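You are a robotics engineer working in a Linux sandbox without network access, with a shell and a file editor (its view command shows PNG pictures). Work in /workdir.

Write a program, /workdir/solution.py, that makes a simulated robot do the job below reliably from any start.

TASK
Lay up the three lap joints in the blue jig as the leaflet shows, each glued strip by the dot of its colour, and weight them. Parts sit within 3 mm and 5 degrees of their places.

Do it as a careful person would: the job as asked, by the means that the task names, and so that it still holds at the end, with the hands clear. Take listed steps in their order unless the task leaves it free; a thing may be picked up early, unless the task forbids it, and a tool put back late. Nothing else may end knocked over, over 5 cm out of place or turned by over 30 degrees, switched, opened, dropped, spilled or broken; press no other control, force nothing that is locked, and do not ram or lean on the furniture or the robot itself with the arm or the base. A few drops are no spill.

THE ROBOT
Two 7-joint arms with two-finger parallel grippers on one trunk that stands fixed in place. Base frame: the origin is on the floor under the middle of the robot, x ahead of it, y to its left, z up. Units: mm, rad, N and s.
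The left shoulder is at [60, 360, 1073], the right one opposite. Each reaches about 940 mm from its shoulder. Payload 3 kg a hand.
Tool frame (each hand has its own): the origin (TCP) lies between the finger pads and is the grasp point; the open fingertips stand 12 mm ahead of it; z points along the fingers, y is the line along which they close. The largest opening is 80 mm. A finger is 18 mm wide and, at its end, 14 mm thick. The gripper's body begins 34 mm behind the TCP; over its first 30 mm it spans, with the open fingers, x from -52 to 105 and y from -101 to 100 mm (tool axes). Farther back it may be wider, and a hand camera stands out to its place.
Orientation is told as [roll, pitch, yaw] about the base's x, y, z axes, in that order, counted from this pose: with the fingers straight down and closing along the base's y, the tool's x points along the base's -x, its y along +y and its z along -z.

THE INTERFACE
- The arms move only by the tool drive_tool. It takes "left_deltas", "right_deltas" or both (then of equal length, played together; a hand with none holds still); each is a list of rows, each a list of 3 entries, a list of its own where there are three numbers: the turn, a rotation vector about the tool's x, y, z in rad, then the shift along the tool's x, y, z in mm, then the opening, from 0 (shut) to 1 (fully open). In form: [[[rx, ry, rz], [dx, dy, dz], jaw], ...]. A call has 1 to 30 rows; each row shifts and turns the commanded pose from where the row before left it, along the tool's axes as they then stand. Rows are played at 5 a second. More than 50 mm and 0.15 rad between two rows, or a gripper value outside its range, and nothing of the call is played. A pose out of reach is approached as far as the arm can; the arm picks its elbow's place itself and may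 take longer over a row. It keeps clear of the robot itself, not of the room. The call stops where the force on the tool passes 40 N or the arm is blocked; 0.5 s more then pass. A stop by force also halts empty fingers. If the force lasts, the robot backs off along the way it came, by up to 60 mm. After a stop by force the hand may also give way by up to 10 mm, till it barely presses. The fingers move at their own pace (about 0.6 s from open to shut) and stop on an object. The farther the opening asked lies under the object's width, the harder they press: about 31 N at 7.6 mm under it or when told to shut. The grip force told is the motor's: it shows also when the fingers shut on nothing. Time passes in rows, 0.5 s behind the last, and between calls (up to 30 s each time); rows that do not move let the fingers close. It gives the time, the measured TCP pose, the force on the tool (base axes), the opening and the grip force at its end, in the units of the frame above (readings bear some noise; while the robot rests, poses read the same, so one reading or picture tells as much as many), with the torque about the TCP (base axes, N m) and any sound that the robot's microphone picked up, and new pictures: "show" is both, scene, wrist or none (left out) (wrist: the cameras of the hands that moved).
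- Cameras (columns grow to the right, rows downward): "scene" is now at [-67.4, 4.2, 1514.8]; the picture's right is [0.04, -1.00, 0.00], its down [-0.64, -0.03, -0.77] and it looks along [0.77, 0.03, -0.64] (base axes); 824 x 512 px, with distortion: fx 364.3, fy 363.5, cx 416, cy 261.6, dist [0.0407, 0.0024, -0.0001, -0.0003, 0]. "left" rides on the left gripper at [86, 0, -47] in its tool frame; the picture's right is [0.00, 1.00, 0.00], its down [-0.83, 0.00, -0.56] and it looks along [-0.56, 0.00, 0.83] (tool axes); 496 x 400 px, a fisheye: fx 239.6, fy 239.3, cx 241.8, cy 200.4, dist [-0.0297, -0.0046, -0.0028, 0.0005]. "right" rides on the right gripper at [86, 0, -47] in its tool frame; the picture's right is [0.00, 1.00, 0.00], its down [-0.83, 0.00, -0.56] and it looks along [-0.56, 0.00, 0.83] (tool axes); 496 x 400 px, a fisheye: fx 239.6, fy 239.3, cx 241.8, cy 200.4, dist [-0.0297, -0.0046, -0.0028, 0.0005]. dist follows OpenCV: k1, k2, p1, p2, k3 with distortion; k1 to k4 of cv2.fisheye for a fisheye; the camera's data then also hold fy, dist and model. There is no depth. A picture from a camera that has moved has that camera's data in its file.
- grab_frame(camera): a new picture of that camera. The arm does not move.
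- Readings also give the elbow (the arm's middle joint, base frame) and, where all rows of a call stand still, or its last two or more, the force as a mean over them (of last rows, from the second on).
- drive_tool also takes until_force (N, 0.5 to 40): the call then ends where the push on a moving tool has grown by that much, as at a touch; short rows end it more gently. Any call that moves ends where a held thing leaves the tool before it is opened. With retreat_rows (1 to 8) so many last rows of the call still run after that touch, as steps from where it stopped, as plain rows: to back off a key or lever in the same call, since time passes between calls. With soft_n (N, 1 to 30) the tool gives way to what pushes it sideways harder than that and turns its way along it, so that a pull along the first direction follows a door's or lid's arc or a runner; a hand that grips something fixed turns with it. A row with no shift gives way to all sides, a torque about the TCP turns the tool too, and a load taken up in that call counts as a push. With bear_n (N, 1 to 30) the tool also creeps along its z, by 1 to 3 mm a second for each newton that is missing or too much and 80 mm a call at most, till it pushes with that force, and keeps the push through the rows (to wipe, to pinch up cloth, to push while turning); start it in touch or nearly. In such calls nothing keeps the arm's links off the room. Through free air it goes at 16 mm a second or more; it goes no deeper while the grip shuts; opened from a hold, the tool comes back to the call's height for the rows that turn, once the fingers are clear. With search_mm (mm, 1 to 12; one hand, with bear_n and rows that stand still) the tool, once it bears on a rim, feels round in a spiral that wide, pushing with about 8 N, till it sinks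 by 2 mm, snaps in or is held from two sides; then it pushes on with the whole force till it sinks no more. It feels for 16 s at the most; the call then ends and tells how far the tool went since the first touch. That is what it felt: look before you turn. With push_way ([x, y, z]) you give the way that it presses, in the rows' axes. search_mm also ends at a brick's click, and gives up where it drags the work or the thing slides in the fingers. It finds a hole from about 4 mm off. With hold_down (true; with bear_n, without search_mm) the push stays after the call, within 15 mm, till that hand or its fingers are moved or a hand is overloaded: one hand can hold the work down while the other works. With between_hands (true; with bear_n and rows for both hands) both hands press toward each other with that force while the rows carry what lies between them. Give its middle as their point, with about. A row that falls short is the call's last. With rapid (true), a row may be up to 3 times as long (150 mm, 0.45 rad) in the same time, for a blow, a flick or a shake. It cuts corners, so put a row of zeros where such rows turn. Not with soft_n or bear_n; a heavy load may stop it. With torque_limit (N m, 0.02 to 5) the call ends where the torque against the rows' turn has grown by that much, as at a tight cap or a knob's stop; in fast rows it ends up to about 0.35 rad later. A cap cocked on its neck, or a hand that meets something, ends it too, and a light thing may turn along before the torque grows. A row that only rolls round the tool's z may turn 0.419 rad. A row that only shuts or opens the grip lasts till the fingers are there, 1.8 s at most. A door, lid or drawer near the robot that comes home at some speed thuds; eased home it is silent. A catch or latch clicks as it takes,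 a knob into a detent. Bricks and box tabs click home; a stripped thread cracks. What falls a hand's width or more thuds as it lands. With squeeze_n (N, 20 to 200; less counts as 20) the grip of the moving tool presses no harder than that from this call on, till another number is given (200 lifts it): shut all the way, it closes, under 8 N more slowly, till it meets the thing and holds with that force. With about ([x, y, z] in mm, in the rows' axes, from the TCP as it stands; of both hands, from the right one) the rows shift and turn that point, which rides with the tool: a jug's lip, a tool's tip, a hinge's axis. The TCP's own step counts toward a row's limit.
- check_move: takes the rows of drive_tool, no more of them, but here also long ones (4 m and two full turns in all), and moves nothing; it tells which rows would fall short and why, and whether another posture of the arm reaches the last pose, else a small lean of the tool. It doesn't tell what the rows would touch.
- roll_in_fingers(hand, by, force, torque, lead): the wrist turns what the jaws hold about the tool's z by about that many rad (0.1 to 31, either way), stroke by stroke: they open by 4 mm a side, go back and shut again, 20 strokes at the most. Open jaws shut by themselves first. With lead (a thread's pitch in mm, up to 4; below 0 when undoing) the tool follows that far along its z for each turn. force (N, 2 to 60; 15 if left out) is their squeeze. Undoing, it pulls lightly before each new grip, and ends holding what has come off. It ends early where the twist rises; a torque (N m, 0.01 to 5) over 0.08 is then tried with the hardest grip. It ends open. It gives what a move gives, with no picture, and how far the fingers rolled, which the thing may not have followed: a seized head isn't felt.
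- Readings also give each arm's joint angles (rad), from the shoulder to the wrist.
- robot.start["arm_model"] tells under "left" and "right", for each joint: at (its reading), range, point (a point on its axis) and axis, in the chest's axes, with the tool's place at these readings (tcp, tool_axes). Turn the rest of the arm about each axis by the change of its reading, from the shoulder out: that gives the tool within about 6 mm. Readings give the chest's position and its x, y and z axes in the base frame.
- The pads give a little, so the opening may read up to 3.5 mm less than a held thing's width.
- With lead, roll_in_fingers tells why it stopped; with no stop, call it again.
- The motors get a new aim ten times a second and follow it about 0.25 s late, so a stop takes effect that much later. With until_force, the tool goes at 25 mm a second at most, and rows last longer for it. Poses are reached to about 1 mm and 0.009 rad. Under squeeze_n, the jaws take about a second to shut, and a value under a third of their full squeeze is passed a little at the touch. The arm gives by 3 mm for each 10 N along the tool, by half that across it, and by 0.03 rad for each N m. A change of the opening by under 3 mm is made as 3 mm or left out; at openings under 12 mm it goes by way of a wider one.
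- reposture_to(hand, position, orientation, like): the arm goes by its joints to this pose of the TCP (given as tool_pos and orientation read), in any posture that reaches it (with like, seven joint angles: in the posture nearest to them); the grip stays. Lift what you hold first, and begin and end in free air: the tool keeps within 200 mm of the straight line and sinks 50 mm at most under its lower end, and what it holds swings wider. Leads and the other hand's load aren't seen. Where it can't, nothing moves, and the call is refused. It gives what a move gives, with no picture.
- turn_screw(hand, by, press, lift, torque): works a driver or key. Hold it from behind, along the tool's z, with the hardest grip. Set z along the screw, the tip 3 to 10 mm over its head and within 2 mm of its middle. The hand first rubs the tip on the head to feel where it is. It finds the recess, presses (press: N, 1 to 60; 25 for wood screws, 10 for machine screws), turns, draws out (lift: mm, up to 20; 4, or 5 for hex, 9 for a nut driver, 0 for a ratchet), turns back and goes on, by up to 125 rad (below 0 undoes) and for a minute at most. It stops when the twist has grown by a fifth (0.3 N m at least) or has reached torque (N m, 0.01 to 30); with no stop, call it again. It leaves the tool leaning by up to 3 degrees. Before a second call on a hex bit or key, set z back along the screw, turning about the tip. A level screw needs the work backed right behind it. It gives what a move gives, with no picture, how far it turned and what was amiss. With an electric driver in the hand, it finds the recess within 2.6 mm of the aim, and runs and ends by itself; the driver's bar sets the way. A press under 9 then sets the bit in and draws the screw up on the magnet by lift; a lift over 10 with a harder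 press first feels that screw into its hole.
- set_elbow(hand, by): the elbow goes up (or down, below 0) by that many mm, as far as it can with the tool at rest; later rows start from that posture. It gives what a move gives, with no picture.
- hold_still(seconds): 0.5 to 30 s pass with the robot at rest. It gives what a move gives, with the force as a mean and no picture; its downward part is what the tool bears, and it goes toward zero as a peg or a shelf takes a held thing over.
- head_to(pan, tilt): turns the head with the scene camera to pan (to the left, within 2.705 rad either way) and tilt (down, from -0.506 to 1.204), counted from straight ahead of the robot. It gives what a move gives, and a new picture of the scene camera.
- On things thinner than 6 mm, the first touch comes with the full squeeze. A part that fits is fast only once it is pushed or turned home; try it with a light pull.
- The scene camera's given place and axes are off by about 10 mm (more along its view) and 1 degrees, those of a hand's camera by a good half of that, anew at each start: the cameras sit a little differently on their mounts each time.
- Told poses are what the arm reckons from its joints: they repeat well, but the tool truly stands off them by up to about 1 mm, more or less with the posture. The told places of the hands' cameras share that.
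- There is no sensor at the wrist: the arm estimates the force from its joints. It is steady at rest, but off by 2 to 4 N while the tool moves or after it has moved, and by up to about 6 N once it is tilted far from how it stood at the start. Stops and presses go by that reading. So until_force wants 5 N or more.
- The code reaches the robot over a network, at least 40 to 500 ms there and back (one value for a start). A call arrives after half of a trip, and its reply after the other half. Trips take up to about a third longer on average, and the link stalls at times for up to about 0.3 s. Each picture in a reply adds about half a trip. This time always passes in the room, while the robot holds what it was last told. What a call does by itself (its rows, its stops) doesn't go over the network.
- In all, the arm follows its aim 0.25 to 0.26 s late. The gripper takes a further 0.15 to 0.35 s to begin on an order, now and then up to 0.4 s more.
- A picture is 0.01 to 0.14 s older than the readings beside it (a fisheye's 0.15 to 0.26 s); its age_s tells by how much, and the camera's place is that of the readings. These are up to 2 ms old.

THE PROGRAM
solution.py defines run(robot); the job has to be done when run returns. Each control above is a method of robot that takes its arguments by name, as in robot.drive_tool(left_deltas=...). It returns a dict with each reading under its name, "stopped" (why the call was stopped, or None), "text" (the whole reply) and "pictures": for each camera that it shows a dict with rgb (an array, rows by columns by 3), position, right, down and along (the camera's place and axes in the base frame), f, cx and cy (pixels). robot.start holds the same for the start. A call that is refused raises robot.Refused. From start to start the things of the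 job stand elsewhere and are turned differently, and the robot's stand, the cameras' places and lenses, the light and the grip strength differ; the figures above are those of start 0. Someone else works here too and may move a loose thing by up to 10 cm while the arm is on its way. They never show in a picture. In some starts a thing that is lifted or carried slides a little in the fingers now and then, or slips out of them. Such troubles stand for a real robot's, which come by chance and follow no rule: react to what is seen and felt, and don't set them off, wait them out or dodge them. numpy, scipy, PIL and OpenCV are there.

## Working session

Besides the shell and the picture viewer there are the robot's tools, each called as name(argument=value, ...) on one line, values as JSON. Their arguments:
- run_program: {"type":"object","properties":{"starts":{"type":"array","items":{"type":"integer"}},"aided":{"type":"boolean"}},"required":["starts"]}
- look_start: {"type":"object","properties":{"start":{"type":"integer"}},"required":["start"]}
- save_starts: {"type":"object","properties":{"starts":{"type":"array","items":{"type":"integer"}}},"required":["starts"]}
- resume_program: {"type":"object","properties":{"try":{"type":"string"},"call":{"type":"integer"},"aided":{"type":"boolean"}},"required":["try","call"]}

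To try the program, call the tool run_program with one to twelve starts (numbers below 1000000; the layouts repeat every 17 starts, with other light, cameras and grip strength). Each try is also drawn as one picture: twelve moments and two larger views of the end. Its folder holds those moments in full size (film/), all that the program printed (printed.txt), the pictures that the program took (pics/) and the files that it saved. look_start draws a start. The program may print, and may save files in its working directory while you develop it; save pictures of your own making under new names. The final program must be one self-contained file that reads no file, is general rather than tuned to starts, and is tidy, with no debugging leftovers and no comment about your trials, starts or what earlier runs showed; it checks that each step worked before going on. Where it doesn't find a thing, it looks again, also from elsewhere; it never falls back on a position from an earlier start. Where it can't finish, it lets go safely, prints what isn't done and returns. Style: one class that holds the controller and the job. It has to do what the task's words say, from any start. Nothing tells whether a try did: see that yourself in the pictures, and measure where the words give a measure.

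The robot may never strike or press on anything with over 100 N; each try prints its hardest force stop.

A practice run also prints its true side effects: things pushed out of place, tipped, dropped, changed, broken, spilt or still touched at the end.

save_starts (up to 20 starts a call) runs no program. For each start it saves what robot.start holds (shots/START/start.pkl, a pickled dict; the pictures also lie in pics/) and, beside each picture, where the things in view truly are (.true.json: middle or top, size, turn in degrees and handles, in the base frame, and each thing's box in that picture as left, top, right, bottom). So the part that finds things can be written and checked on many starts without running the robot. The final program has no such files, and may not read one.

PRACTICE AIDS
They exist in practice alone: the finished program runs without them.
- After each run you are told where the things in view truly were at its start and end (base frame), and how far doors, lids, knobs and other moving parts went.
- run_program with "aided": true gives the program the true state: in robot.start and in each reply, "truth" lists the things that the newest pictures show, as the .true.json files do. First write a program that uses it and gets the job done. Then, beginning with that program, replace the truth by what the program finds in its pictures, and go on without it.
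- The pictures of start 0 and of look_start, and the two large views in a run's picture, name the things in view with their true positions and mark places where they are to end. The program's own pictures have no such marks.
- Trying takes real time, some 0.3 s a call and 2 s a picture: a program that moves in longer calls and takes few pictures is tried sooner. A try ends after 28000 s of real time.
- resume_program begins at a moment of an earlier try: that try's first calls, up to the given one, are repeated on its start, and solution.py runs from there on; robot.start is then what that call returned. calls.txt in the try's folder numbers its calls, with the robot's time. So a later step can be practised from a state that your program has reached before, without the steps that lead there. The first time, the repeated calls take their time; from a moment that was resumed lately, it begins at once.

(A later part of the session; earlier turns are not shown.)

```bash
cd /workdir && cat src/30_vision.py src/35_jig.py
```

```text
    # ------------------------------------------------------------------ pictures

    def make_view(self, reply, camera):
        """A picture with its colours balanced, its camera's pose and what of the hand hides."""
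        picture = reply["pictures"][camera]
        told = np.eye(4)
        told[:3, :3] = Rotation.from_matrix(
            np.stack([picture[key] for key in ("right", "down", "along")], 1)).as_matrix()
        told[:3, 3] = picture["position"]
        rgb = np.asarray(picture["rgb"], np.float32)
        if camera not in self.gain:
            # Most of what a camera sees is grey.
            lit = rgb[(rgb.min(-1) > 20) & (rgb.max(-1) < 245)]
            self.gain[camera] = np.median(lit.mean(1, keepdims=True) / lit, 0)
        view = Record(camera=camera, told=told, eye=told @ self.mount[camera], lens=picture,
                      image=rgb * self.gain[camera], screens=[])
        if camera in SIDE:
            view.tool, width = self.tool_pose(reply, camera), reply[camera + "_width"]
            view.screens = [(view.tool, *box) for box in self.hand_boxes(width - 1, width + 4)[:5]]
        return view

    @staticmethod
    def project(view, points, eye=None):
        """The pixels at which points of the base frame show."""
        eye = view.eye if eye is None else eye
        x, y, z = np.moveaxis((points - eye[:3, 3]) @ eye[:3, :3], -1, 0)
        lens = view.lens
        k = lens["dist"]
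        r = np.maximum(np.hypot(x, y), 1e-9)
        if lens["model"] == "fisheye":
            t = np.minimum(np.arctan2(r, z), 1.4)
            q = t * t
            scale = t * (1 + q * (k[0] + q * (k[1] + q * (k[2] + q * k[3])))) / r
        else:
            z = np.maximum(z, 0.4 * r)
            q = (r / z) ** 2
            scale = (1 + q * (k[0] + q * k[1])) / z
        return np.stack([lens["cx"] + lens["f"] * x * scale, lens["cy"] + lens["fy"] * y * scale], -1)

    def visible(self, view, points, screens=()):
        """Which points lie in the picture, with no box (frame, low corner, high corner) before them."""
        u, v = np.moveaxis(self.project(view, points), -1, 0)
        rows, columns = view.image.shape[:2]
        seen = (u > 5) & (u < columns - 6) & (v > 5) & (v < rows - 6)
        if view.camera in SIDE:
            seen &= np.hypot(u - view.lens["cx"], v - view.lens["cy"]) < 0.96 * view.lens["f"]
        for frame, low, high in (*view.screens, *screens):
            into = inverse(frame)
            eye = apply(into, view.eye[:3, 3])
            ray = apply(into, points) - eye
            ray[np.abs(ray) < 1e-9] = 1e-9
            one, other = (low - eye) / ray, (high - eye) / ray
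            enters, leaves = np.minimum(one, other).max(-1), np.maximum(one, other).min(-1)
            seen &= ~((enters < leaves) & (enters < 1) & (leaves > 0))
        return seen

    @staticmethod
    def pixels(image, at):
        at = np.asarray(at, np.float32)
        return cv2.remap(image, at[..., 0], at[..., 1], cv2.INTER_LINEAR, borderMode=cv2.BORDER_REPLICATE)

    def colours(self, view, frame, spots):
        """The colours at those spots of a frame that the picture shows."""
        points = apply(frame, spots)
        found = self.pixels(view.image, self.project(view, points)[None])[0]
        return found[self.visible(view, points)]

    def from_above(self, view, middle, height, size, step):
        """The picture redrawn as a map of a level plane: image, mask and each cell's place."""
        offsets = np.arange(-size / 2, size / 2, step)
        x, y = np.meshgrid(middle[0] + offsets, middle[1] + offsets)
        places = np.stack([x, y, np.full_like(x, height)], -1)
        return self.pixels(view.image, self.project(view, places)), self.visible(view, places), places

    @staticmethod
    def slopes(image, blur):
        """Products of the image's slopes, summed over the colours: xx, xy and yy."""
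        smooth = cv2.GaussianBlur(image, (0, 0), blur)
        dx, dy = (cv2.Sobel(smooth, cv2.CV_32F, *order, scale=1 / 8) for order in ((1, 0), (0, 1)))
        return np.stack([(dx * dx).sum(-1), (dx * dy).sum(-1), (dy * dy).sum(-1)], -1)

    @staticmethod
    def edge_worth(slopes, tx, ty):
        """From 0 to 1: how clearly the slopes show an edge that runs along (tx, ty)."""
        xx, xy, yy = np.moveaxis(slopes, -1, 0)
        across = np.sqrt(np.maximum(xx * ty * ty - 2 * xy * tx * ty + yy * tx * tx, 0))
        along = np.sqrt(np.maximum(xx + yy - across * across, 0))
        clear = np.maximum(across - 1.5 * along, 0)
        return clear / (clear + 6)

    @staticmethod
    def tint(colours):
        """The name of the colour of a patch, judged where glare has washed it out least."""
        if len(colours) < 3:
            return None
        depth = np.ptp(colours, axis=1) / (colours.max(1) + 10)
        red, green, blue = np.median(colours[depth >= np.percentile(depth, 60)], 0)
        top = max(red, green, blue) + 10
        if min(green - red, 2 * (green - blue)) > 0.14 * top:
            return "green"
        if red - blue < 0.2 * top:
            return "silver"
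        share = (green - blue) / (red - blue)
        return "red" if share < 0.2 else "orange"

    def face_tint(self, views, frame, spots):
        return self.tint(np.vstack([self.colours(view, frame, spots) for view in views]))

    # ------------------------------------------------------------------ fitting outlines

    @staticmethod
    def jig_outline(eye, close):
        """The jig's edges. Close by, the laid strips hide its rails, but its pins and posts show well."""
        pegs = [trunk(0, y, 7.9, POST_SHOULDER - 3, -PLATE_DROP, eye, 6) for y in (POST_Y, -POST_Y)]
        if close:
            pegs += [trunk(0, y, 3.9, POST_HEIGHT - 9, POST_SHOULDER, eye, 4) for y in (POST_Y, -POST_Y)]
            for y, s in itertools.product(RAILS, (1, -1)):
                pegs.append(trunk(s * PIN_X, y, 2.9, 6, 0, eye, 3) + [arc(s * PIN_X, y, PIN_HEIGHT - 0.3, 1.4, 4)])
                pegs += [trunk(s * GUIDE_X, v, 3, 5, -PLATE_DROP, eye, 5) + [arc(s * GUIDE_X, v, GUIDE_HEIGHT, 1.4, 4)]
                         for v in (y + GUIDE_Y, y - GUIDE_Y)]
        return ([(run, PLATE_DROP) for y in RAILS for run in oblong(y, 0, 96.1, 8.05, 24, 4)]
                + [(arc(DOT_X, y, -PLATE_DROP, 8, 14), 0) for y in RAILS]
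                + [(run, 0) for run in oblong(0, -PLATE_DROP - 1.1, 119.6, 99.5, 16, 16)]
                + [(np.vstack(peg), 0) for peg in pegs])

    @staticmethod
    def weight_outline(eye, stem):
        """A weight's edges: its top, its head's wall, and what of its stem the head leaves in view."""
        radius, out = SHAPES["weight"].a, np.hypot(eye[0], eye[1])
        runs = [arc(0, 0, -0.5, radius - 0.3, 28)]
        if out > 2 * radius:
            runs += trunk(0, 0, radius - 0.15, -2, 0.7 - HEAD_HEIGHT, eye, 10)
            hidden = HEAD_HEIGHT + 2 + radius * (eye[2] + HEAD_HEIGHT) / (out - radius)
            if stem and hidden < 60:
                runs += trunk(0, 0, STEM_RADIUS, -hidden, -SHAPES["weight"].height, eye, 10)
        return [(run, 0) for run in runs]

    def outline(self, kind, eye=(0.0, 0.0, 1e6)):
        """A thing's edges as seen from eye, in its own frame: runs of points, each with the height of its side."""
        if kind in ("jig", "close jig"):
            return self.jig_outline(eye, kind == "close jig")
        if kind in ("weight", "held weight"):
            return self.weight_outline(eye, kind == "held weight")
        shape = SHAPES[kind]
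        rim = [arc(0, 0, 0, shape.a, 36)] if shape.round else oblong(0, 0, shape.a, shape.b, 24, 8)
        return [(run, shape.height) for run in rim + [arc(x, 0, 0, r, 14, half=-np.pi) for x, r in shape.holes]]

    def samples(self, view, kind, frame, screens, lower=False):
        """The outline's points: own places, pixels, directions in the picture, run numbers, and which are in view.

        With lower, they lie on the other edge that may show there: the foot of a side that faces the camera,
        the top of a strip's glue, or the inner rim of a chamfer.
        """
        eye = apply(inverse(frame), view.eye[:3, 3])
        runs = self.outline(kind, eye)
        table = np.vstack([points for points, _ in runs])
        run = np.repeat(np.arange(len(runs)), [len(points) for points, _ in runs])
        own, way = table[:, :3], table[:, 3:]
        if lower:
            facing = np.cross(eye - own, way)[:, 2] > 0
            glue = (own[:, 0] < GLUE_X) & (kind == "strip")
            chamfer = CHAMFER * (run >= 4) * (kind == "bar")
            own += chamfer[:, None] * np.cross(way, (0, 0, 1))
            own[:, 2] += np.where(facing, -np.array([height for _, height in runs])[run], GLUE_HEIGHT * glue - chamfer)
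        at = self.project(view, apply(frame, own))
        along = unit(self.project(view, apply(frame, own + 0.2 * way)) - at)
        return own, at, along, run, self.visible(view, apply(frame, own), screens)

    def edges(self, view, kind, frame, reach, screens=()):
        """For each point of the outline in view, the clearest edge within reach pixels across it."""
        own, at, along, run, seen = (np.concatenate(pair) for pair in zip(
            *(self.samples(view, kind, frame, screens, lower) for lower in (False, True))))
        across = along @ np.array([[0.0, 1.0], [-1.0, 0.0]])
        steps = np.arange(-reach - 3, reach + 3.1, 0.5)
        lines = at[:, None] + steps[:, None] * across[:, None]
        profile = np.mean([self.pixels(view.image, lines + k * along[:, None]) for k in (-1, 0, 1)], 0)
        slope = 2 * np.linalg.norm(gaussian_filter1d(profile, 1.6, axis=1, order=1, mode="nearest"), axis=2)
        worth = (np.where(slope == maximum_filter(slope, (1, 3)), slope, 0) / (1 + (steps / reach) ** 2))[:, 6:-6]
        best = worth.argmax(1) + 6
        before, top, after = (slope[np.arange(len(own)), best + k] for k in (-1, 0, 1))
        offset = steps[best] + 0.25 * np.clip((before - after) / (before - 2 * top + after - 1e-6), -1, 1)
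        good = (top > 5) & (top >= before) & (top >= after)
        # Of a side's upper and lower edge, the clearer one counts.
        count = len(own) // 2
        pick = np.arange(count) + count * (worth.max(1) * seen).reshape(2, count).argmax(0)
        pick = pick[seen[:count]]
        return Record(own=own[pick], at=(at + offset[:, None] * across)[pick], across=across[pick],
                      offset=offset[pick], good=good[pick], run=run[pick])

    def misses(self, view, found, frame, eye=None):
        away = self.project(view, apply(frame, found.own), eye) - found.at
        return (away * found.across).sum(1)[found.good]

    @staticmethod
    def solve(errors, values, spread, scale):
        """Robust least squares, with each value drawn to zero as its spread says."""
        for _ in range(4):
            now = errors(values)
            rates = np.stack([errors(values + step) - now for step in np.eye(len(values)) * 1e-4], 1) * 1e4
            trusted = rates.T / (1 + (now / scale) ** 2)
            values = values - np.linalg.solve(trusted @ rates + np.diag(spread ** -2.0),
                                              trusted @ now + values / spread ** 2)
        return values

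    def fit(self, kind, frame, views, spread, screens=(), reaches=(4, 2.5, 2)):
        """Pull an outline onto the pictures' edges. Gives its pose and how well it is borne out."""
        values = np.zeros(6)
        for reach in reaches:
            found = [self.edges(view, kind, frame @ pose(*values), reach, screens) for view in views]
            values = self.solve(
                lambda v: np.concatenate([self.misses(view, f, frame @ pose(*v)) for view, f in zip(views, found)]),
                values, np.maximum(spread, 1e-5), reach / 4)
        frame = frame @ pose(*values)
        found = [self.edges(view, kind, frame, 2, screens) for view in views]
        hit = np.concatenate([f.good & (np.abs(f.offset) < 1.3) for f in found])
        run = np.concatenate([f.run for f in found])
        shares = {int(r): hit[run == r].mean() for r in np.unique(run) if (run == r).sum() >= 4}
        return Record(pose=frame, shares=shares, support=np.mean(list(shares.values())) if len(hit) >= 20 else 0.0)

    def best_of(self, kind, frames, view, screens=()):
        """Of poses near the first one, that whose outline lies best on the picture's edges."""
        own, _, along, run, seen = self.samples(view, kind, frames[0], screens)
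        if not seen.any():
            return frames[0]
        own, along, run = own[seen], along[seen], run[seen]
        slopes, frames = self.slopes(view.image, 1.2), np.array(frames)
        share = np.bincount(run)[run] ** -0.5
        scores = []
        for some in np.array_split(frames, 1 + len(frames) // 2000):
            points = own @ some[:, :3, :3].transpose(0, 2, 1) + some[:, None, :3, 3]
            scores.append(self.edge_worth(self.pixels(slopes, self.project(view, points)), *along.T) @ share)
        return frames[np.concatenate(scores).argmax()]

    @staticmethod
    def around(frame, **ranges):
        """The frame itself, then a grid of poses about it; each range is (how far, step)."""
        axes = [np.arange(-far, far + step / 2, step) for far, step in ranges.values()]
        return [frame] + [frame @ pose(**dict(zip(ranges, values))) for values in itertools.product(*axes)]

    def sweep(self, kind, view, middle, height, size, count):
        """The level poses at that height at which the picture looks most like the outline."""
        step = 1.5
        image, seen, places = self.from_above(view, middle, height, size, step)
        slopes = self.slopes(image, 0.9)
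        worth = [np.where(seen, self.edge_worth(slopes, np.cos(a), np.sin(a)), 0.2).astype(np.float32)
                 for a in np.arange(24) * np.pi / 24]
        runs = [run[::2] for run, _ in self.outline(kind)]
        table = np.vstack(runs)
        share = np.concatenate([np.full(len(run), len(run) ** -0.5, np.float32) for run in runs])
        rim, n = int(np.abs(table[:, :2]).max() / step) + 4, len(image)
        worth = [np.pad(w, rim) for w in worth]
        yaws = np.radians({"strip": np.arange(0, 360, 3), "bar": np.arange(0, 180, 2)}.get(kind, [0]))
        best, best_yaw = np.zeros((n, n), np.float32), np.zeros((n, n))
        for yaw in yaws:
            shifts = np.rint(apply(pose(yaw=yaw), table[:, :3])[:, :2] / step).astype(int) + rim
            ways = np.rint((np.arctan2(table[:, 4], table[:, 3]) + yaw) * 24 / np.pi).astype(int) % 24
            score = sum(s * worth[way][j:j + n, i:i + n] for (i, j), way, s in zip(shifts, ways, share))
            best_yaw[score > best] = yaw
            best = np.maximum(best, score)
        tops = np.argwhere((best == maximum_filter(best, 15)) & (best > 0.36 * share.sum()) & seen)
        tops = sorted(map(tuple, tops), key=lambda cell: -best[cell])[:count]
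        return [pose(*places[cell], yaw=best_yaw[cell]) for cell in tops]

    # ------------------------------------------------------------------ the jig

    def spot_jig(self, view, middle, size):
        """Where a picture shows a blue plate with three pale rails, up to a half turn; or None."""
        step, height = 3.0, self.bench + RAIL_HEIGHT - 4
        image, seen, places = self.from_above(view, middle, height, size, step)
        blue = np.clip((image[..., 2] - image[..., 0]) / (image.sum(-1) + 30), 0, 0.15) * seen
        x, y = np.meshgrid(*[np.arange(-56, 57) * step] * 2)
        best, found = 0.55, None
        for yaw in np.radians(np.arange(0, 180, 3)):
            u, v = np.abs(x * np.cos(yaw) + y * np.sin(yaw)), np.abs(y * np.cos(yaw) - x * np.sin(yaw))
            model = (u < 120) & (v < 100) & ~((u < 96) & ((v < 8) | (np.abs(v - RAILS[0]) < 8)))
            model = cv2.GaussianBlur(model.astype(np.float32), (0, 0), 1)
            match = cv2.matchTemplate(blue.astype(np.float32) + 1e-4 * image[..., 1] / 255, model, cv2.TM_CCOEFF_NORMED)
            _, score, _, (i, j) = cv2.minMaxLoc(match)
            if score > best:
                best, found = score, pose(*places[j + 56, i + 56, :2], self.bench + RAIL_HEIGHT, yaw=yaw)
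        return found

    def match_jig(self, view, guess):
        """The jig's pose in a hand picture, from a guess that may be a half turn and 2 cm off."""
        fits = []
        for height in (0, -9, 9):
            near = self.around(raised(guess, height), x=(21, 1.5), y=(21, 1.5), yaw=(0.06, 0.02))
            start = self.best_of("jig", near, view)
            fits += [self.fit("jig", start @ pose(yaw=turn), [view], (9, 9, 9, 0.02, 0.02, 0.1), (), (6, 4, 2.5, 2))
                     for turn in (0, np.pi)]
            if max(fit.support for fit in fits) > 0.9:
                break
        return max(fits, key=lambda fit: fit.support)

    def calibrate(self, hand, views, jigs):
        """Find the hand camera's true mount and the jig's pose from several pictures of the jig."""
        level = pose(*np.mean([jig[:3, 3] for jig in jigs], 0), yaw=numbers(jigs[0])[5])
        found = [self.edges(view, "jig", jig, 2) for view, jig in zip(views, jigs)]
        values, spread = np.zeros(10), np.array([6, 6, 6, 0.012, 0.012, 0.012, 20, 20, 20, 0.05])

        def errors(v):
            jig, mount = level @ pose(*v[6:9], yaw=v[9]), pose(*v[:6])
            return np.concatenate([self.misses(view, f, jig, view.told @ mount) for view, f in zip(views, found)])

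        for scale in (8, 2, 1):
            values = self.solve(errors, values, spread, scale)
        self.mount[hand] = pose(*values[:6])
        for view in views:
            view.eye = view.told @ self.mount[hand]
        return level @ pose(*values[6:9], yaw=values[9]), np.median(np.abs(errors(values)))

    def glimpse_jig(self):
        """The jig's rough pose, from the head's camera."""
        for pan, down in ((0, 0.7), (0.5, 0.7), (-0.5, 0.7), (0, 0.5), (0, 0.95), (0.25, 0.6), (-0.25, 0.6)):
            self.reply = self.robot.head_to(pan=pan, tilt=down)
            jig = self.spot_jig(self.make_view(self.reply, "scene"), (700, 0), 1400)
            if jig is not None:
                return jig
        raise RuntimeError("the jig was not found")

    def look_at(self, spot, yaw, pitch, back, height):
        """A picture of a spot on the bench, with the TCP that far back from it and above the bench."""
        shoulder = SHOULDER[self.hand][:2]
        out = np.array(spot[:2]) - back * np.array([np.cos(yaw), np.sin(yaw)]) - shoulder
        place = shoulder + unit(out) * min(np.linalg.norm(out), 740)
        self.travel(pose(*place, self.bench + height, 0, pitch, yaw) @ DOWN)
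        return self.look()

    def measure_jig(self, guess):
        """Look at the jig from four sides, to find both it and the working hand's camera. Gives the pictures."""
        for lift in (0, 15, 30):
            views, jigs, side = [], [], SIDE[self.hand]
            heading = np.arctan2(*(guess[:2, 3] - SHOULDER[self.hand][:2])[::-1])
            for turn, pitch, back, height in ((0, 0, 20, 170), (-1.6, 0.3, 0, 135), (0, -0.4, 90, 130), (1.3, 0, 20, 145)):
                view = self.look_at(guess[:3, 3], heading + side * turn, pitch, back, height + lift)
                spotted = self.spot_jig(view, guess[:2, 3], 640)
                fit = self.match_jig(view, guess if spotted is None else spotted)
                if fit.support > 0.8:
                    guess = pose(*fit.pose[:2, 3], guess[2, 3], yaw=numbers(fit.pose)[5])
                    views.append(view)
                    jigs.append(fit.pose)
            if len(views) >= 3 and all(gap(jig, guess) < 25 and jig[:3, 0] @ guess[:3, 0] > 0.99 for jig in jigs):
                jig, residue = self.calibrate(self.hand, views, jigs)
                if residue < 0.7:
                    self.jig, self.bench = jig, jig[2, 3] - RAIL_HEIGHT
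                    return views
            if not views:
                self.park()
                guess = self.glimpse_jig()
        raise RuntimeError("the jig could not be measured")

    def list_seats(self, views):
        """The places of the parts in the jig's frame, in the leaflet's order, the farthest rail first."""
        rails = sorted(RAILS, key=lambda y: -apply(self.jig, (0, y, 0))[0])
        dots = {y: self.face_tint(views, self.jig, arc(DOT_X, y, -PLATE_DROP, 4, 8)[:, :3]) for y in rails}
        if set(dots.values()) != set(STRIP_COLOURS):
            return []

        def seat(name, kind, place, clear_at, colour=None, glued=False):
            """clear_at is the height above the rails at which the part is free of its pins or hole."""
            entry = clear_at + SHAPES[kind].height - place[2, 3]
            return Record(name=name, kind=kind, place=place, entry=entry, colour=colour, glued=glued, filled=False)

        x = PIN_X - SHAPES["strip"].holes[0][0]
        return ([seat(f"glued {dots[y]} strip", "strip", pose(-x, y, 2, yaw=np.pi), PIN_HEIGHT, dots[y], True) for y in rails]
                + [seat(f"disc of the {dots[y]} joint", "disc", pose(PIN_X, y, 2.5), PIN_HEIGHT) for y in rails]
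                + [seat(f"plain {dots[y]} strip", "strip", pose(x, y, 4.5), PIN_HEIGHT, dots[y]) for y in rails]
                + [seat("guide bar", "bar", pose(0, 0, 36, yaw=np.pi / 2), POST_HEIGHT)]
                + [seat(f"weight on the {dots[y]} joint", "weight", pose(0, y, 70.5), 36) for y in rails])
```

```bash
cd /workdir && cat src/40_find.py src/50_plan.py
```

```text
    # ------------------------------------------------------------------ loose parts

    def glue_step(self, views, frame):
        """How sharply the colour changes where a glued strip's glue begins."""
        steps = [0.0]
        for view in views:
            glue, near, far = (self.colours(view, frame, [(GLUE_X + d, y, 0) for y in range(-8, 9, 2)])
                               for d in (-3.5, 3, 9.5))
            if len(glue) == len(near) == len(far) > 4:
                glue, near, far = (np.median(patch, 0) for patch in (glue, near, far))
                steps.append(np.linalg.norm(glue - near) - np.linalg.norm(near - far))
        return max(steps)

    @staticmethod
    def box(kind, frame):
        """A part as a screen that hides what lies behind it."""
        shape = SHAPES[kind]
        return frame, np.array([-shape.a - 1, -shape.b - 1, -min(shape.height, HEAD_HEIGHT) - 1]), np.array([shape.a + 1, shape.b + 1, 0.5])

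    def identify(self, kind, guess, views):
        """The part that the pictures show at about this pose, or None."""
        fit = self.fit(kind, guess, views, (4, 4, 1.5, 0.005, 0.005, 0.08))
        shape = SHAPES[kind]
        if fit.support < 0.75 or (kind == "strip" and (len(fit.shares) < 5 or fit.shares[4] < 0.6)):
            return None
        spots = arc(0, 0, 0, 8, 12)[:, :3] if shape.round else [(x, y, 0) for x in range(-30, 31, 6) for y in (-9, 9)]
        colour = self.face_tint(views, fit.pose, spots)
        if colour not in {"strip": STRIP_COLOURS, "disc": ("red",), "bar": ("silver",), "weight": ("orange",)}[kind]:
            return None
        return Record(kind=kind, pose=levelled(fit.pose), support=fit.support, colour=colour if kind == "strip" else None,
                      glued=kind == "strip" and self.glue_step(views, fit.pose) > 25)

    def detect(self, views, middle):
        """The loose parts that the pictures show near a spot of the bench."""
        found = []
        for kind, shape in SHAPES.items():
            # Each level is the height of a part's top and the free room under that top for the fingers.
            if kind == "weight":
                levels = [(RACK_HEIGHT + HEAD_HEIGHT, HEAD_HEIGHT)]
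            else:
                levels = [(STAND_HEIGHT + shape.height, STAND_HEIGHT + shape.height - BOARD_HEIGHT),
                          (BOARD_HEIGHT + shape.height, shape.height), (shape.height, shape.height)]
            for (top, room), view in itertools.product(levels, views):
                for guess in self.sweep(kind, view, middle, self.bench + top, 480, 9):
                    part = self.identify(kind, guess, views)
                    if part and abs(part.pose[2, 3] - guess[2, 3]) < 4:
                        part.room = room
                        found.append(part)
        parts = []
        for part in sorted(found, key=lambda part: -part.support):
            if all(other.kind != part.kind or gap(other.pose, part.pose) > 20 for other in parts + self.laid()):
                parts.append(part)
        return parts

    def scan(self, spot, turn=0.0):
        """Look at a part of the bench from above and aslant, and note what lies there now."""
        distance = {hand: np.linalg.norm(spot[:2] - SHOULDER[hand][:2]) for hand in SIDE}
        if distance[self.hand] > 790:
            self.use(min(SIDE, key=distance.get))
        views = [self.look_at(spot, turn, 0.1, 20, 170), self.look_at(spot, turn + 0.3, -0.3, 90, 150)]
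        found, kept = self.detect(views, spot), []
        for old in self.loose:
            same = [part for part in found if part.kind == old.kind and gap(part.pose, old.pose) < 12]
            for part in same:
                # Glare can wash out both a strip's colour and its glue, but never adds them.
                part.glued = part.glued or old.glued
                part.colour = old.colour if part.colour == "silver" else part.colour
            if not same and np.abs(old.pose[:2, 3] - spot[:2]).max() > 170:
                kept.append(old)
        self.loose = kept + found

    def parts_for(self, seat):
        return [part for part in self.loose if (part.kind, part.colour, part.glued) == (seat.kind, seat.colour, seat.glued)]

    def lacking(self):
        """The empty seats for which too few parts are known."""
        empty = [seat for seat in self.seats if not seat.filled]
        return [seat for seat in empty if len(self.parts_for(seat)) < sum(
            (other.kind, other.colour, other.glued) == (seat.kind, seat.colour, seat.glued) for other in empty)]

    def search(self, spots):
        """Scan these spots, then the whole bench and from other sides, till no part is lacking."""
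        x, y = self.jig[:2, 3]
        rounds = [(np.array(spot), turn) for turn in (0.0, -0.7) for spot in spots]
        rounds += [(np.array([x + dx, y + dy]), turn) for dx, turn, row in (
            (0, 0.4, (290, -290, 0)), (-30, -0.3, (450, 150, -150, -450)), (-130, 0.0, (-300, 0, 300))) for dy in row]
        for spot, turn in rounds:
            if not self.lacking():
                break
            self.scan(spot, turn)

    # ------------------------------------------------------------------ planning grips

    def laid(self):
        """The parts that are in the jig, with their poses in the base frame."""
        return [Record(kind=seat.kind, pose=self.jig @ seat.place) for seat in self.seats if seat.filled]

    def blocks(self, without):
        """What stands on the bench: each its top's frame, half length, half width and whether it is round."""
        blocks = [(self.jig @ pose(z=-PLATE_DROP), 120, 100, False)]
        for y, side in itertools.product(RAILS, (1, -1)):
            blocks += [(self.jig @ pose(48 * side, y), 48, 8, False),
                       (self.jig @ pose(PIN_X * side, y, PIN_HEIGHT), 3, 3, True),
                       (self.jig @ pose(GUIDE_X * side, y + GUIDE_Y, GUIDE_HEIGHT), 2.8, 2.8, True),
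                       (self.jig @ pose(GUIDE_X * side, y - GUIDE_Y, GUIDE_HEIGHT), 2.8, 2.8, True)]
        for y in (POST_Y, -POST_Y):
            blocks += [(self.jig @ pose(0, y, POST_SHOULDER), 8, 8, True),
                       (self.jig @ pose(0, y, POST_HEIGHT), 4, 4, True)]
        for part in self.laid() + self.loose:
            shape = SHAPES[part.kind]
            if part is not without:
                blocks.append((part.pose, shape.a, shape.b, shape.round))
        for part in self.loose:
            shape, rim = SHAPES[part.kind], 16 if part.kind == "weight" else 35
            blocks.append((raised(part.pose, -part.room), shape.a + rim, shape.b + rim, shape.round))
        return blocks

    def ground(self, margin, without=None):
        """A map of heights, a cell to the millimetre, with everything widened by the margin."""
        heights = np.full(MAP_SIZE[::-1], self.bench, np.float32)
        for frame, a, b, is_round in sorted(self.blocks(without), key=lambda block: block[0][2, 3]):
            rim = arc(0, 0, 0, 1, 20)[:, :3] if is_round else np.array([(1, 1, 0), (1, -1, 0), (-1, -1, 0), (-1, 1, 0)])
            cells = apply(frame, rim * [a + margin, b + margin, 0])[:, :2] - MAP_CORNER
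            cv2.fillConvexPoly(heights, np.rint(8 * cells).astype(np.int32), float(frame[2, 3]), shift=3)
        return heights

    def hand_cloud(self, kind):
        """Points on the hand's surface as it opens round such a part; all but the pads keep 2 mm off."""
        width, cloud = 2 * SHAPES[kind].b, []
        for number, (low, high) in enumerate(self.hand_boxes(width, width + JAW_PLAY)):
            extra = 0 if number < 2 else 2
            axes = [np.linspace(a - extra, b + extra, int((b - a) / 4) + 2) for a, b in zip(low, high)]
            points = np.stack(np.meshgrid(*axes), -1).reshape(-1, 3)
            cloud.append(points[((points <= low - extra) | (points >= high + extra)).any(1)])
        return np.vstack(cloud)

    @staticmethod
    def clearance(heights, points):
        i, j = np.clip(np.rint(points[:, :2] - MAP_CORNER).astype(int), 0, np.array(MAP_SIZE) - 1).T
        return (points[:, 2] - heights[j, i]).min()

    def pose_cost(self, hand, tool, cloud, grounds):
        """How awkward it is to work at this pose; infinite if the hand cannot."""
        (spare, twist), (spare_above, _) = self.reach(hand, tool), self.reach(hand, raised(tool, 45))
        spare = min(spare, spare_above)
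        if spare < LEAST_SPARE or abs(twist) > TWIST_RANGE - 0.02:
            return np.inf
        points = apply(tool, cloud)
        if self.clearance(grounds[0], points) < 0.1:
            return np.inf
        camera_out = max(tool[0, 0], 0)
        return (0.3 * max(25 - spare, 0) + 20 * max(abs(twist) - TWIST_RANGE + 0.2, 0) + 0.3 * abs(twist)
                + 4 * camera_out + sum(2 * (self.clearance(wider, points) < 0.1) for wider in grounds[1:]))

    @staticmethod
    def grips(part):
        """Ways to hold a part, the plainest first: each a cost and the tool's pose in the part's frame."""
        shape = SHAPES[part.kind]
        depth = min(part.room - (2.2 if part.room > 6 else 0.2), shape.grip_depth)
        sides, offsets = ((0, np.pi), range(-6, 31, 4)) if part.kind == "strip" else ((0,), (0,))
        rolls = (0, 3, -3, 5, -5, 7, -7) if part.kind in ("strip", "disc") else (0, 7, -7, 14, -14)
        grips = []
        for side, offset, pitch, roll in itertools.product(sides, offsets, range(-25, 36, 5), rolls):
            p, r = np.radians(pitch), np.radians(roll)
            drop = abs(np.sin(r)) * np.cos(p)
            outer = shape.b + JAW_PLAY / 2 + 14
            if depth - (outer + shape.b) * drop < min(depth, shape.least_depth):
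                continue
            height = 12 * np.cos(p) * np.cos(r) + 9 * abs(np.sin(p)) + outer * drop - depth
            # A leaning hand is shifted so that the middle of what the pads cover lies at the offset.
            shift = np.sin(p) * min(12 - depth / 2, 12) * (1 if shape.round else 0)
            grip = pose(offset, 0, height, yaw=side) @ pose(shift, 0, 0, r, p) @ DOWN
            cost = 0.25 * abs(pitch) + 0.3 * max(-10 - pitch, 0) + 0.9 * abs(roll)
            if part.kind == "strip":
                # A strip is best held near its hole, and with the camera over that end.
                cost += 0.08 * abs(offset - 14) + 2.5 * (side == 0)
            grips.append((cost, grip))
        return sorted(grips, key=lambda entry: entry[0])

    def best_spin(self, hand, kind, frame, grip, cloud, grounds):
        """The cheapest of the turns under which the part looks the same: its cost and the turn."""
        spins = {"strip": [0], "bar": [0, np.pi]}.get(kind, np.radians(np.arange(0, 360, 6)))
        return min((self.pose_cost(hand, frame @ pose(yaw=spin) @ grip, cloud, grounds), spin) for spin in spins)

    def plan(self, part, goal, hands=tuple(SIDE)):
        """The best way to take a part from where it lies to the goal pose, or None."""
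        cloud = self.hand_cloud(part.kind)
        grounds = [self.ground(margin, part) for margin in MARGINS]
        best = Record(cost=np.inf)
        for (cost, grip), hand in itertools.product(self.grips(part), hands):
            if cost >= best.cost:
                break
            put_cost, put_spin = self.best_spin(hand, part.kind, goal, grip, cloud, grounds)
            if cost + put_cost < best.cost:
                take_cost, take_spin = self.best_spin(hand, part.kind, part.pose, grip, cloud, grounds)
                cost += put_cost + take_cost + (hand != self.hand)
                if cost < best.cost:
                    best = Record(cost=cost, part=part, hand=hand, grip=grip, take_spin=take_spin, put_spin=put_spin)
        return best if best.cost < np.inf else None
```

```bash
cd /workdir && cat src/60_job.py src/90_run.py; cat dev/debug.py dev/build.sh dev/off.py
```

```text
    # ------------------------------------------------------------------ taking a part

    def refind(self, part, views):
        """Correct a loose part's pose from closer pictures. Tells whether it is still where it was."""
        start = self.best_of(part.kind, self.around(part.pose, x=(3, 1), y=(3, 1)), views[-1])
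        fit = self.fit(part.kind, start, views, (3, 3, 0.8, 0.004, 0.004, 0.05))
        if fit.support < 0.65 or gap(fit.pose, part.pose) > 6:
            return False
        part.pose = levelled(fit.pose)
        return True

    def holding(self):
        return abs(self.reply[self.hand + "_width"] + 1 - 2 * SHAPES[self.load.kind].b) < 3.5

    def take(self, plan):
        """Pick a part up as planned. Tells whether the fingers have closed on it."""
        part = plan.part
        self.use(plan.hand)

        def grasp():
            return part.pose @ pose(yaw=plan.take_spin) @ plan.grip

        if not self.travel(raised(grasp(), 45), 2 * SHAPES[part.kind].b + JAW_PLAY):
            return False
        views = [self.look()]
        if not (self.refind(part, views) and self.nudge(raised(grasp(), 22), step=10, until_force=10)
                and self.refind(part, views + [self.look()])):
            return False
        self.nudge(raised(grasp(), 11), step=6, until_force=8)
        if not self.nudge(grasp(), step=2, until_force=8):
            if self.tool[2, 3] - grasp()[2, 3] > 3:
                return False
            self.rise(1)
        self.set_opening(0.0)
        # The fingers centre the part between them and square it, but do not move it along their pads.
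        held = inverse(plan.grip)
        held[[0, 2], 3] = apply(inverse(self.tool), part.pose[:3, 3])[[0, 2]]
        self.load = Record(kind=part.kind, gripped=held, held=held, source=self.tool @ held)
        if not self.holding():
            self.let_go()
            return False
        self.loose = [other for other in self.loose if other is not part]
        self.rise(40, step=6)
        return True

    def let_go(self):
        """Open the fingers just enough, and draw them up."""
        self.set_opening(2 * SHAPES[self.load.kind].b + JAW_PLAY)
        self.load = None
        self.rise(40, step=8)

    def see_load(self, view):
        """Measure how the part lies in the fingers, where it may have slid. Tells whether it was seen there."""
        if not self.holding():
            return False
        kind = "held weight" if self.load.kind == "weight" else self.load.kind
        expected = view.tool @ self.load.gripped
        spread = (0.3, 0.4, 0.4, 0.006, 0.008, 0.001) if kind == "disc" else (1, 0.6, 0.6, 0.015, 0.025, 0.015)
        fit = self.fit(kind, expected, [view], spread)
        if fit.support < 0.85:
            slides = self.around(expected, x=(16, 1), z=(12, 1), pitch=(0.4, 0.04))
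            slid = self.fit(kind, self.best_of(kind, slides, view), [view], (2, 0.6, 2, 0.015, 0.06, 0.015))
            if slid.support > max(fit.support + 0.12, 0.6):
                fit, self.load.gripped = slid, inverse(view.tool) @ slid.pose
        self.load.held = inverse(view.tool) @ fit.pose
        return fit.support > 0.5

    def put_back(self):
        """Set the part in the hand down where it was taken from."""
        self.travel(raised(self.load.source, 40) @ inverse(self.load.held))
        self.nudge(raised(self.load.source, 38) @ inverse(self.load.held), step=10, until_force=8)
        self.lower(self.heights(self.load.source).min() + 10)
        self.let_go()

    # ------------------------------------------------------------------ placing a part

    def screens(self, view, but=None):
        """What may hide the jig in a picture: the posts, the parts that are laid and the one in the hand."""
        post = np.array([-5.0, -5.0, -PLATE_DROP]), np.array([5.0, 5.0, POST_SHOULDER - 1])
        screens = [(self.jig @ pose(0, y), *post) for y in (POST_Y, -POST_Y)]
        screens += [self.box(part.kind, part.pose) for part in self.laid() if part.kind != but]
        if self.load:
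            screens.append(self.box(self.load.kind, view.tool @ self.load.held))
        return screens

    def see_jig(self, view):
        """Correct the jig's pose from a close picture. Tells whether it was seen."""
        fit = self.fit("close jig", self.jig, [view], (1.5, 1.5, 0.7, 0.004, 0.004, 0.008), self.screens(view))
        if fit.support > 0.62:
            self.jig = levelled(fit.pose)
        return fit.support > 0.62

    def seek_jig(self):
        """Look for the jig from higher up, as it is not where it was."""
        known = self.jig
        for yaw, back in ((0, 40), (0.6, 0), (-0.6, 80)):
            view = self.look_at(known[:3, 3], yaw, 0, back, 190)
            spotted = self.spot_jig(view, known[:2, 3], 640)
            self.jig = known if spotted is None else spotted @ pose(yaw=np.pi * (spotted[:3, 0] @ known[:3, 0] < 0))
            near = self.around(self.jig, x=(15, 1.5), y=(15, 1.5), yaw=(0.08, 0.02))
            self.jig = self.best_of("jig", near, view, self.screens(view))
            if self.see_jig(view):
                return
        raise RuntimeError("the jig was not found again")

    def seat_pose(self, seat, view):
        """Where the part belongs: by the jig, but for a weight by its hole in the bar."""
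        goal = self.jig @ seat.place
        if seat.kind == "weight":
            bar = next(part.pose for part in self.laid() if part.kind == "bar")
            fit = self.fit("bar", bar, [view], (0.6, 0.6, 0.4, 0.004, 0.004, 0.006), self.screens(view, but="bar"))
            if fit.support > 0.6:
                holes = apply(fit.pose, [(x, 0, 0) for x, _ in SHAPES["bar"].holes])
                goal[:2, 3] = min(holes[:, :2], key=lambda hole: np.linalg.norm(hole - goal[:2, 3]))
        return goal

    @staticmethod
    def offsets(kind, frame, goal):
        """How far a part's underside lies from where it would at the goal: at its middle, or near both ends."""
        shape = SHAPES[kind]
        points = [(x, 0, -shape.height) for x in ((0,) if shape.round else (12 - shape.a, shape.a - 12))]
        return apply(frame, points) - apply(goal, points)

    def heights(self, goal):
        return self.offsets(self.load.kind, self.tool @ self.load.held, goal)[:, 2]

    def misfit(self, kind, frame, goal):
        return np.linalg.norm(self.offsets(kind, frame, goal)[:, :2], axis=1).max()

    def workable(self, goal):
        """Whether the hand can bring the part to the goal, as it holds it now."""
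        tool = goal @ inverse(self.load.held)
        spare, twist = self.reach(self.hand, tool)
        return (spare > LEAST_SPARE - 5 and abs(twist) < TWIST_RANGE + 0.02
                and self.clearance(self.ground(0.3), apply(tool, self.hand_cloud(self.load.kind))) > -3)

    def approach(self, seat, spin):
        return self.travel(raised(self.jig @ seat.place @ pose(yaw=spin), seat.entry + 15) @ inverse(self.load.held))

    def align(self, seat, spin, shift):
        """Bring the part just above its pins, by what the hand's camera shows. Gives its goal pose, or None."""
        for turn in range(8):
            view = self.look()
            if not self.see_load(view):
                return None
            if not self.see_jig(view):
                self.seek_jig()
                self.approach(seat, spin)
                continue
            goal, now = self.seat_pose(seat, view) @ pose(yaw=spin), view.tool @ self.load.held
            if not self.workable(goal):
                return None
            goal[:2, 3] += shift * unit(view.tool[:2, 0])
            above = self.heights(goal) - seat.entry
            if above.max() < 6 and self.misfit(seat.kind, now, goal) < 0.7 + 0.1 * turn:
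                return goal
            height = seat.entry + (7 if above.max() > 15 else 3)
            self.nudge(raised(goal, height) @ inverse(self.load.held), step=8, until_force=10)
        return None

    def sink(self, seat, goal):
        """Lower the part for as long as it slides down its pins. Tells whether it got home."""
        heights = self.heights(goal)
        while True:
            self.lower(heights.min() + 2.5, step=1.5, force=9 if seat.kind in ("bar", "weight") else 7)
            if not self.see_load(self.look()):
                return False
            before, heights = heights, self.heights(goal)
            if heights.min() < 2 and heights.max() < seat.entry - 3:
                return True
            if heights.max() > min(seat.entry, before.max()) - 1:
                return False

    def put(self, seat, spin):
        """Carry the part to its seat and lower it home. Tells whether it was let go there."""
        if not (self.holding() and self.approach(seat, spin)):
            return False
        # The camera judges least well along its view, so a part that meets a pin is tried nearer and farther.
        for shift in (0, 1.5, -1.5, 3, -3, 0):
            goal = self.align(seat, spin, shift)
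            if goal is None:
                return False
            if self.sink(seat, goal):
                self.let_go()
                return True
            self.rise(max(seat.entry + 4 - self.heights(goal).min(), 3), step=4)
        return False

    def inspect(self, seat, spin):
        """Look whether the part that was let go lies in its seat, if need be from other sides too."""
        for yaw in (None, 0.0, 0.9, -0.9):
            view = self.look() if yaw is None else self.look_at((self.jig @ seat.place)[:3, 3], yaw, 0, 10, 130)
            if not self.see_jig(view):
                self.seek_jig()
                continue
            goal = self.jig @ seat.place @ pose(yaw=spin)
            lean = 0.005 if seat.kind == "weight" else 0.02
            fit = self.fit(seat.kind, goal, [view], (2, 2, 1.5, lean, lean, 0.03))
            if fit.support > 0.6 and np.linalg.norm(self.offsets(seat.kind, fit.pose, goal), axis=1).max() < 3:
                seat.filled = True
                break
        return seat.filled

    # ------------------------------------------------------------------ the job

    def prepare(self):
        """Clear the view, measure the jig with both hands' cameras, read its dots and find the parts."""
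        for self.hand in SIDE:
            self.park()
        self.jig = self.glimpse_jig()
        views = []
        for hand in ("right", "left"):
            self.use(hand)
            views += self.measure_jig(self.jig)
            self.scan(self.jig[:2, 3] + (0, 290 * SIDE[hand]))
        self.seats = self.list_seats(views)
        if not self.seats:
            raise RuntimeError("the colours of the jig's dots could not be read")

    def lay(self, seat):
        """Get a part into this seat, looking again and starting over where a step fails."""
        spots = []
        for _ in range(7):
            self.search(spots)
            plans = [self.plan(part, self.jig @ seat.place) for part in self.parts_for(seat)]
            if not any(plans):
                raise RuntimeError(f"no part for the {seat.name} is in sight and in reach")
            plan = min(filter(None, plans), key=lambda plan: plan.cost)
            spots = [plan.part.pose[:2, 3]]
            if not self.take(plan):
                self.scan(spots[0])
            elif self.put(seat, plan.put_spin):
                if self.inspect(seat, plan.put_spin):
                    return
                spots = [self.jig[:2, 3]]
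            elif self.holding():
                self.put_back()
            else:
                spots.insert(0, self.tool[:2, 3])
                self.load = None
        raise RuntimeError(f"the {seat.name} could not be laid")

    def run(self):
        try:
            self.prepare()
            for seat in self.seats:
                self.lay(seat)
            print("The three lap joints are laid up and weighted.")
        except (RuntimeError, self.robot.Refused) as trouble:
            print(f"Stopped: {trouble}.")
            print("Not done:", ", ".join(seat.name for seat in self.seats if not seat.filled) or "everything")
        if self.load and self.holding():
            self.put_back()
        self.park()


def run(robot):
    LapJointJob(robot).run()


# ---- practice-only logging
import time as _time, pickle as _pickle, traceback as _tb
np.set_printoptions(precision=2, suppress=True, linewidth=200)
import builtins as _b
_log = open('log.txt', 'w')
def print(*a):
    _b.print(*a, file=_log, flush=True)
    if not str(a[0]).startswith((' ', '==')): _b.print(*a)
def _n(f):
    v = numbers(f); return '[%.2f %.2f %.2f | %.1f %.1f %.1f]' % (*v[:3], *np.degrees(v[3:]))
class Debug(LapJointJob):
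    count = 0; calls = 0; quiet = False; last_view = None; marks = []
    def drive(self, stances, step=40.0, **o):
        ok = super().drive(stances, step, **o)
        h = self.hand; r = self.reply; m = numbers(self.tool @ DOWN) - self.aim[h]; m[3:] = wrap(m[3:]) * 1000
        if not o.get('show'):
            print(f"   t{r['time_s']:.1f} {h[0]} {_n(self.tool @ DOWN)} miss {m.round(1)} F {r[h + '_ft_force']} w {r[h + '_width']} sp {self.reach(h, self.tool)[0]:.0f}",
                  '' if ok else 'NOT THERE ' + str(r['stopped'])[:110] + (' REACH' if 'out of reach' in r['text'] else ''),
                  ' '.join(l for l in r['text'].split('\n') if 'sound' in l.lower() or 'heard' in l.lower()))
        return ok
    def flush(self):
        v = self.last_view
        if v is None: return
        im = cv2.resize(np.clip(v.image, 0, 255).astype(np.uint8), None, fx=2, fy=2, interpolation=cv2.INTER_CUBIC)
        for kind, fr, scr in self.marks:
            f = self.edges(v, kind, fr, 2, scr); at = self.project(v, apply(fr, f.own))
            for p, g in zip(at, f.good & (np.abs(f.offset) < 1.3)):
                cv2.circle(im, (int((p[0] + .5) * 2), int((p[1] + .5) * 2)), 1, (0, 255, 0) if g else (255, 0, 255), -1)
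        cv2.putText(im, str(self.count), (8, 30), 0, 1, (255, 255, 0), 2)
        cv2.imwrite(f'v{self.count:03d}.jpg', im[..., ::-1])
        d = dict(vars(v)); d['image'] = None
        _pickle.dump(dict(view=d, gain=self.gain, marks=self.marks, state=self.state), open(f'v{self.count:03d}.pkl', 'wb'))
        self.last_view = None
    def look(self):
        self.flush(); v = super().look(); self.count += 1; self.last_view = v; self.marks = []
        self.state = _pickle.dumps({k: x for k, x in vars(self).items() if k in ('aim', 'opening', 'hand', 'gain', 'mount', 'bench', 'jig', 'seats', 'loose', 'load')})
        if self.reply.get('truth') and self.load:
            T = [t for t in self.reply['truth'] if self.load.kind in t['name'].split()[-1]]
            if T:
                t = min(T, key=lambda t: np.linalg.norm(np.array(t['centre']) - v.tool[:3, 3])); print('      truth', t['name'], t['centre'], t['yaw'], t['tilt'], t['foot_top_z'])
        return v
    def fit(self, kind, frame, views, spread, screens=(), reaches=(4, 2.5, 2)):
        f = super().fit(kind, frame, views, spread, screens, reaches)
        if not self.quiet:
            self.marks.append((kind, f.pose, screens))
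            print(f"    v{self.count} fit {kind} {_n(f.pose)} d {_n(inverse(frame) @ f.pose)} sup {f.support:.2f}", np.array(list(f.shares.values())).round(1) if 'jig' not in kind else len(f.shares))
        return f
    def detect(self, views, middle):
        self.quiet = True; t = _time.process_time(); P = super().detect(views, middle); self.quiet = False
        print('  detect', middle, '%.1fs' % (_time.process_time() - t))
        for p in P: print('     ', p.kind, p.colour, p.glued, _n(p.pose), 'sup %.2f' % p.support, p.room); self.marks.append((p.kind, p.pose, ()))
        return P
    def sink(self, seat, goal):
        r = super().sink(seat, goal); print(f'      sunk {r} {self.heights(goal).min():.1f} {self.heights(goal).max():.1f}'); return r
    def workable(self, goal):
        r = super().workable(goal)
        if not r: print('   !!unworkable')
        return r
    def see_load(self, view):
        g = self.load.gripped; r = super().see_load(view)
        if g is not self.load.gripped: print(f'   !!slid v{self.count}', _n(inverse(g) @ self.load.gripped))
        if not r: print(f'   !!load not seen v{self.count} holding', self.holding())
        return r
    def put_back(self):
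        print('   !!put back'); return super().put_back()
    def seek_jig(self):
        print('   !!seek jig'); return super().seek_jig()
    def inspect(self, seat, spin):
        r = super().inspect(seat, spin); k, f, _ = self.marks[-1]
        if k == seat.kind: print('      lies', np.linalg.norm(self.offsets(k, f, self.jig @ seat.place @ pose(yaw=spin)), axis=1).max().round(1))
        if not r: print('   !!inspect failed')
        return r
    def match_jig(self, view, guess):
        self.quiet = True; f = super().match_jig(view, guess); self.quiet = False
        self.marks.append(('jig', f.pose, ())); print(f'    v{self.count} match', _n(f.pose), '%.2f' % f.support); return f
    def calibrate(self, *a):
        r = super().calibrate(*a); print('  calibrated', _n(r[0]), 'res %.2f' % r[1], _n(self.mount[self.hand])); return r
    def lay(self, seat):
        print('== LAY', seat.name); return super().lay(seat)
    def take(self, plan):
        print('  TAKE', plan.hand, 'cost %.1f' % plan.cost, 'grip', _n(plan.grip @ DOWN), 'spins', round(np.degrees(plan.take_spin)), round(np.degrees(plan.put_spin)), 'part', _n(plan.part.pose))
        r = super().take(plan); print('  taken' if r else '  TAKE FAILED'); return r
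    def misfit(self, kind, frame, goal):
        m = super().misfit(kind, frame, goal); print('      misfit %.2f' % m, _n(inverse(goal) @ frame)); return m


def run(robot):
    job = Debug(robot)
    try:
        job.run()
    except Exception:
        print(_tb.format_exc())
    job.flush()
#!/bin/bash
cd /workdir
if [ "$1" = final ]; then cat src/*.py > solution.py; else cat src/[0-8]*.py dev/debug.py $2 > solution.py; fi
python -m pyflakes solution.py 2>/dev/null; python -c "import ast;ast.parse(open('solution.py').read())"; wc -l solution.py
import sys,pickle,time,glob; sys.path.insert(0,'/workdir/dev')
exec(''.join(open(f).read() for f in sorted(glob.glob('/workdir/src/[0-8]*.py'))))
from lay import layout
np.set_printoptions(precision=2,suppress=True,linewidth=170)
def job():
    return LapJointJob(Record(start=pickle.load(open('/workdir/shots/0/start.pkl','rb'))))
def reply(l):
    h=l['hand']; r={'pictures':{h:l['pic']}}
    if h!='scene': r.update({h+'_tool_pos':l['pos'],h+'_orientation':l['ori'],h+'_width':l['w']})
    return r
def draw(j,v,items,scale=2):
    im=cv2.resize(np.clip(v.image,0,255).astype(np.uint8),None,fx=scale,fy=scale,interpolation=cv2.INTER_CUBIC)
    for it in items:
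        kind,fr=it[:2]; scr=it[2] if len(it)>2 else ()
        f=j.edges(v,kind,fr,2,scr)
        at=j.project(v,apply(fr,f.own))
        for p,g in zip(at,f.good&(np.abs(f.offset)<1.3)):
            cv2.circle(im,(int((p[0]+.5)*scale),int((p[1]+.5)*scale)),1,(0,255,0) if g else (255,0,255),-1)
    return im
def save(ims,name='dev/a.png',cols=2):
    while len(ims)%cols: ims=ims+[np.zeros_like(ims[0])]
    cv2.imwrite(name,np.vstack([np.hstack(ims[i:i+cols]) for i in range(0,len(ims),cols)])[...,::-1])
def loadv(run,k):
    d=pickle.load(open(f'/workdir/runs/{run}/v{k:03d}.pkl','rb')); j=job(); vars(j).update(pickle.loads(d['state']))
    v=Record(**d['view']); v.image=np.asarray(v.lens['rgb'],np.float32)*d['gain'][v.camera]
    return j,v,d['marks']
def N(f):
    v=numbers(f); return '[%.2f %.2f %.2f | %.1f %.1f %.1f]'%(*v[:3],*np.degrees(v[3:]))
```

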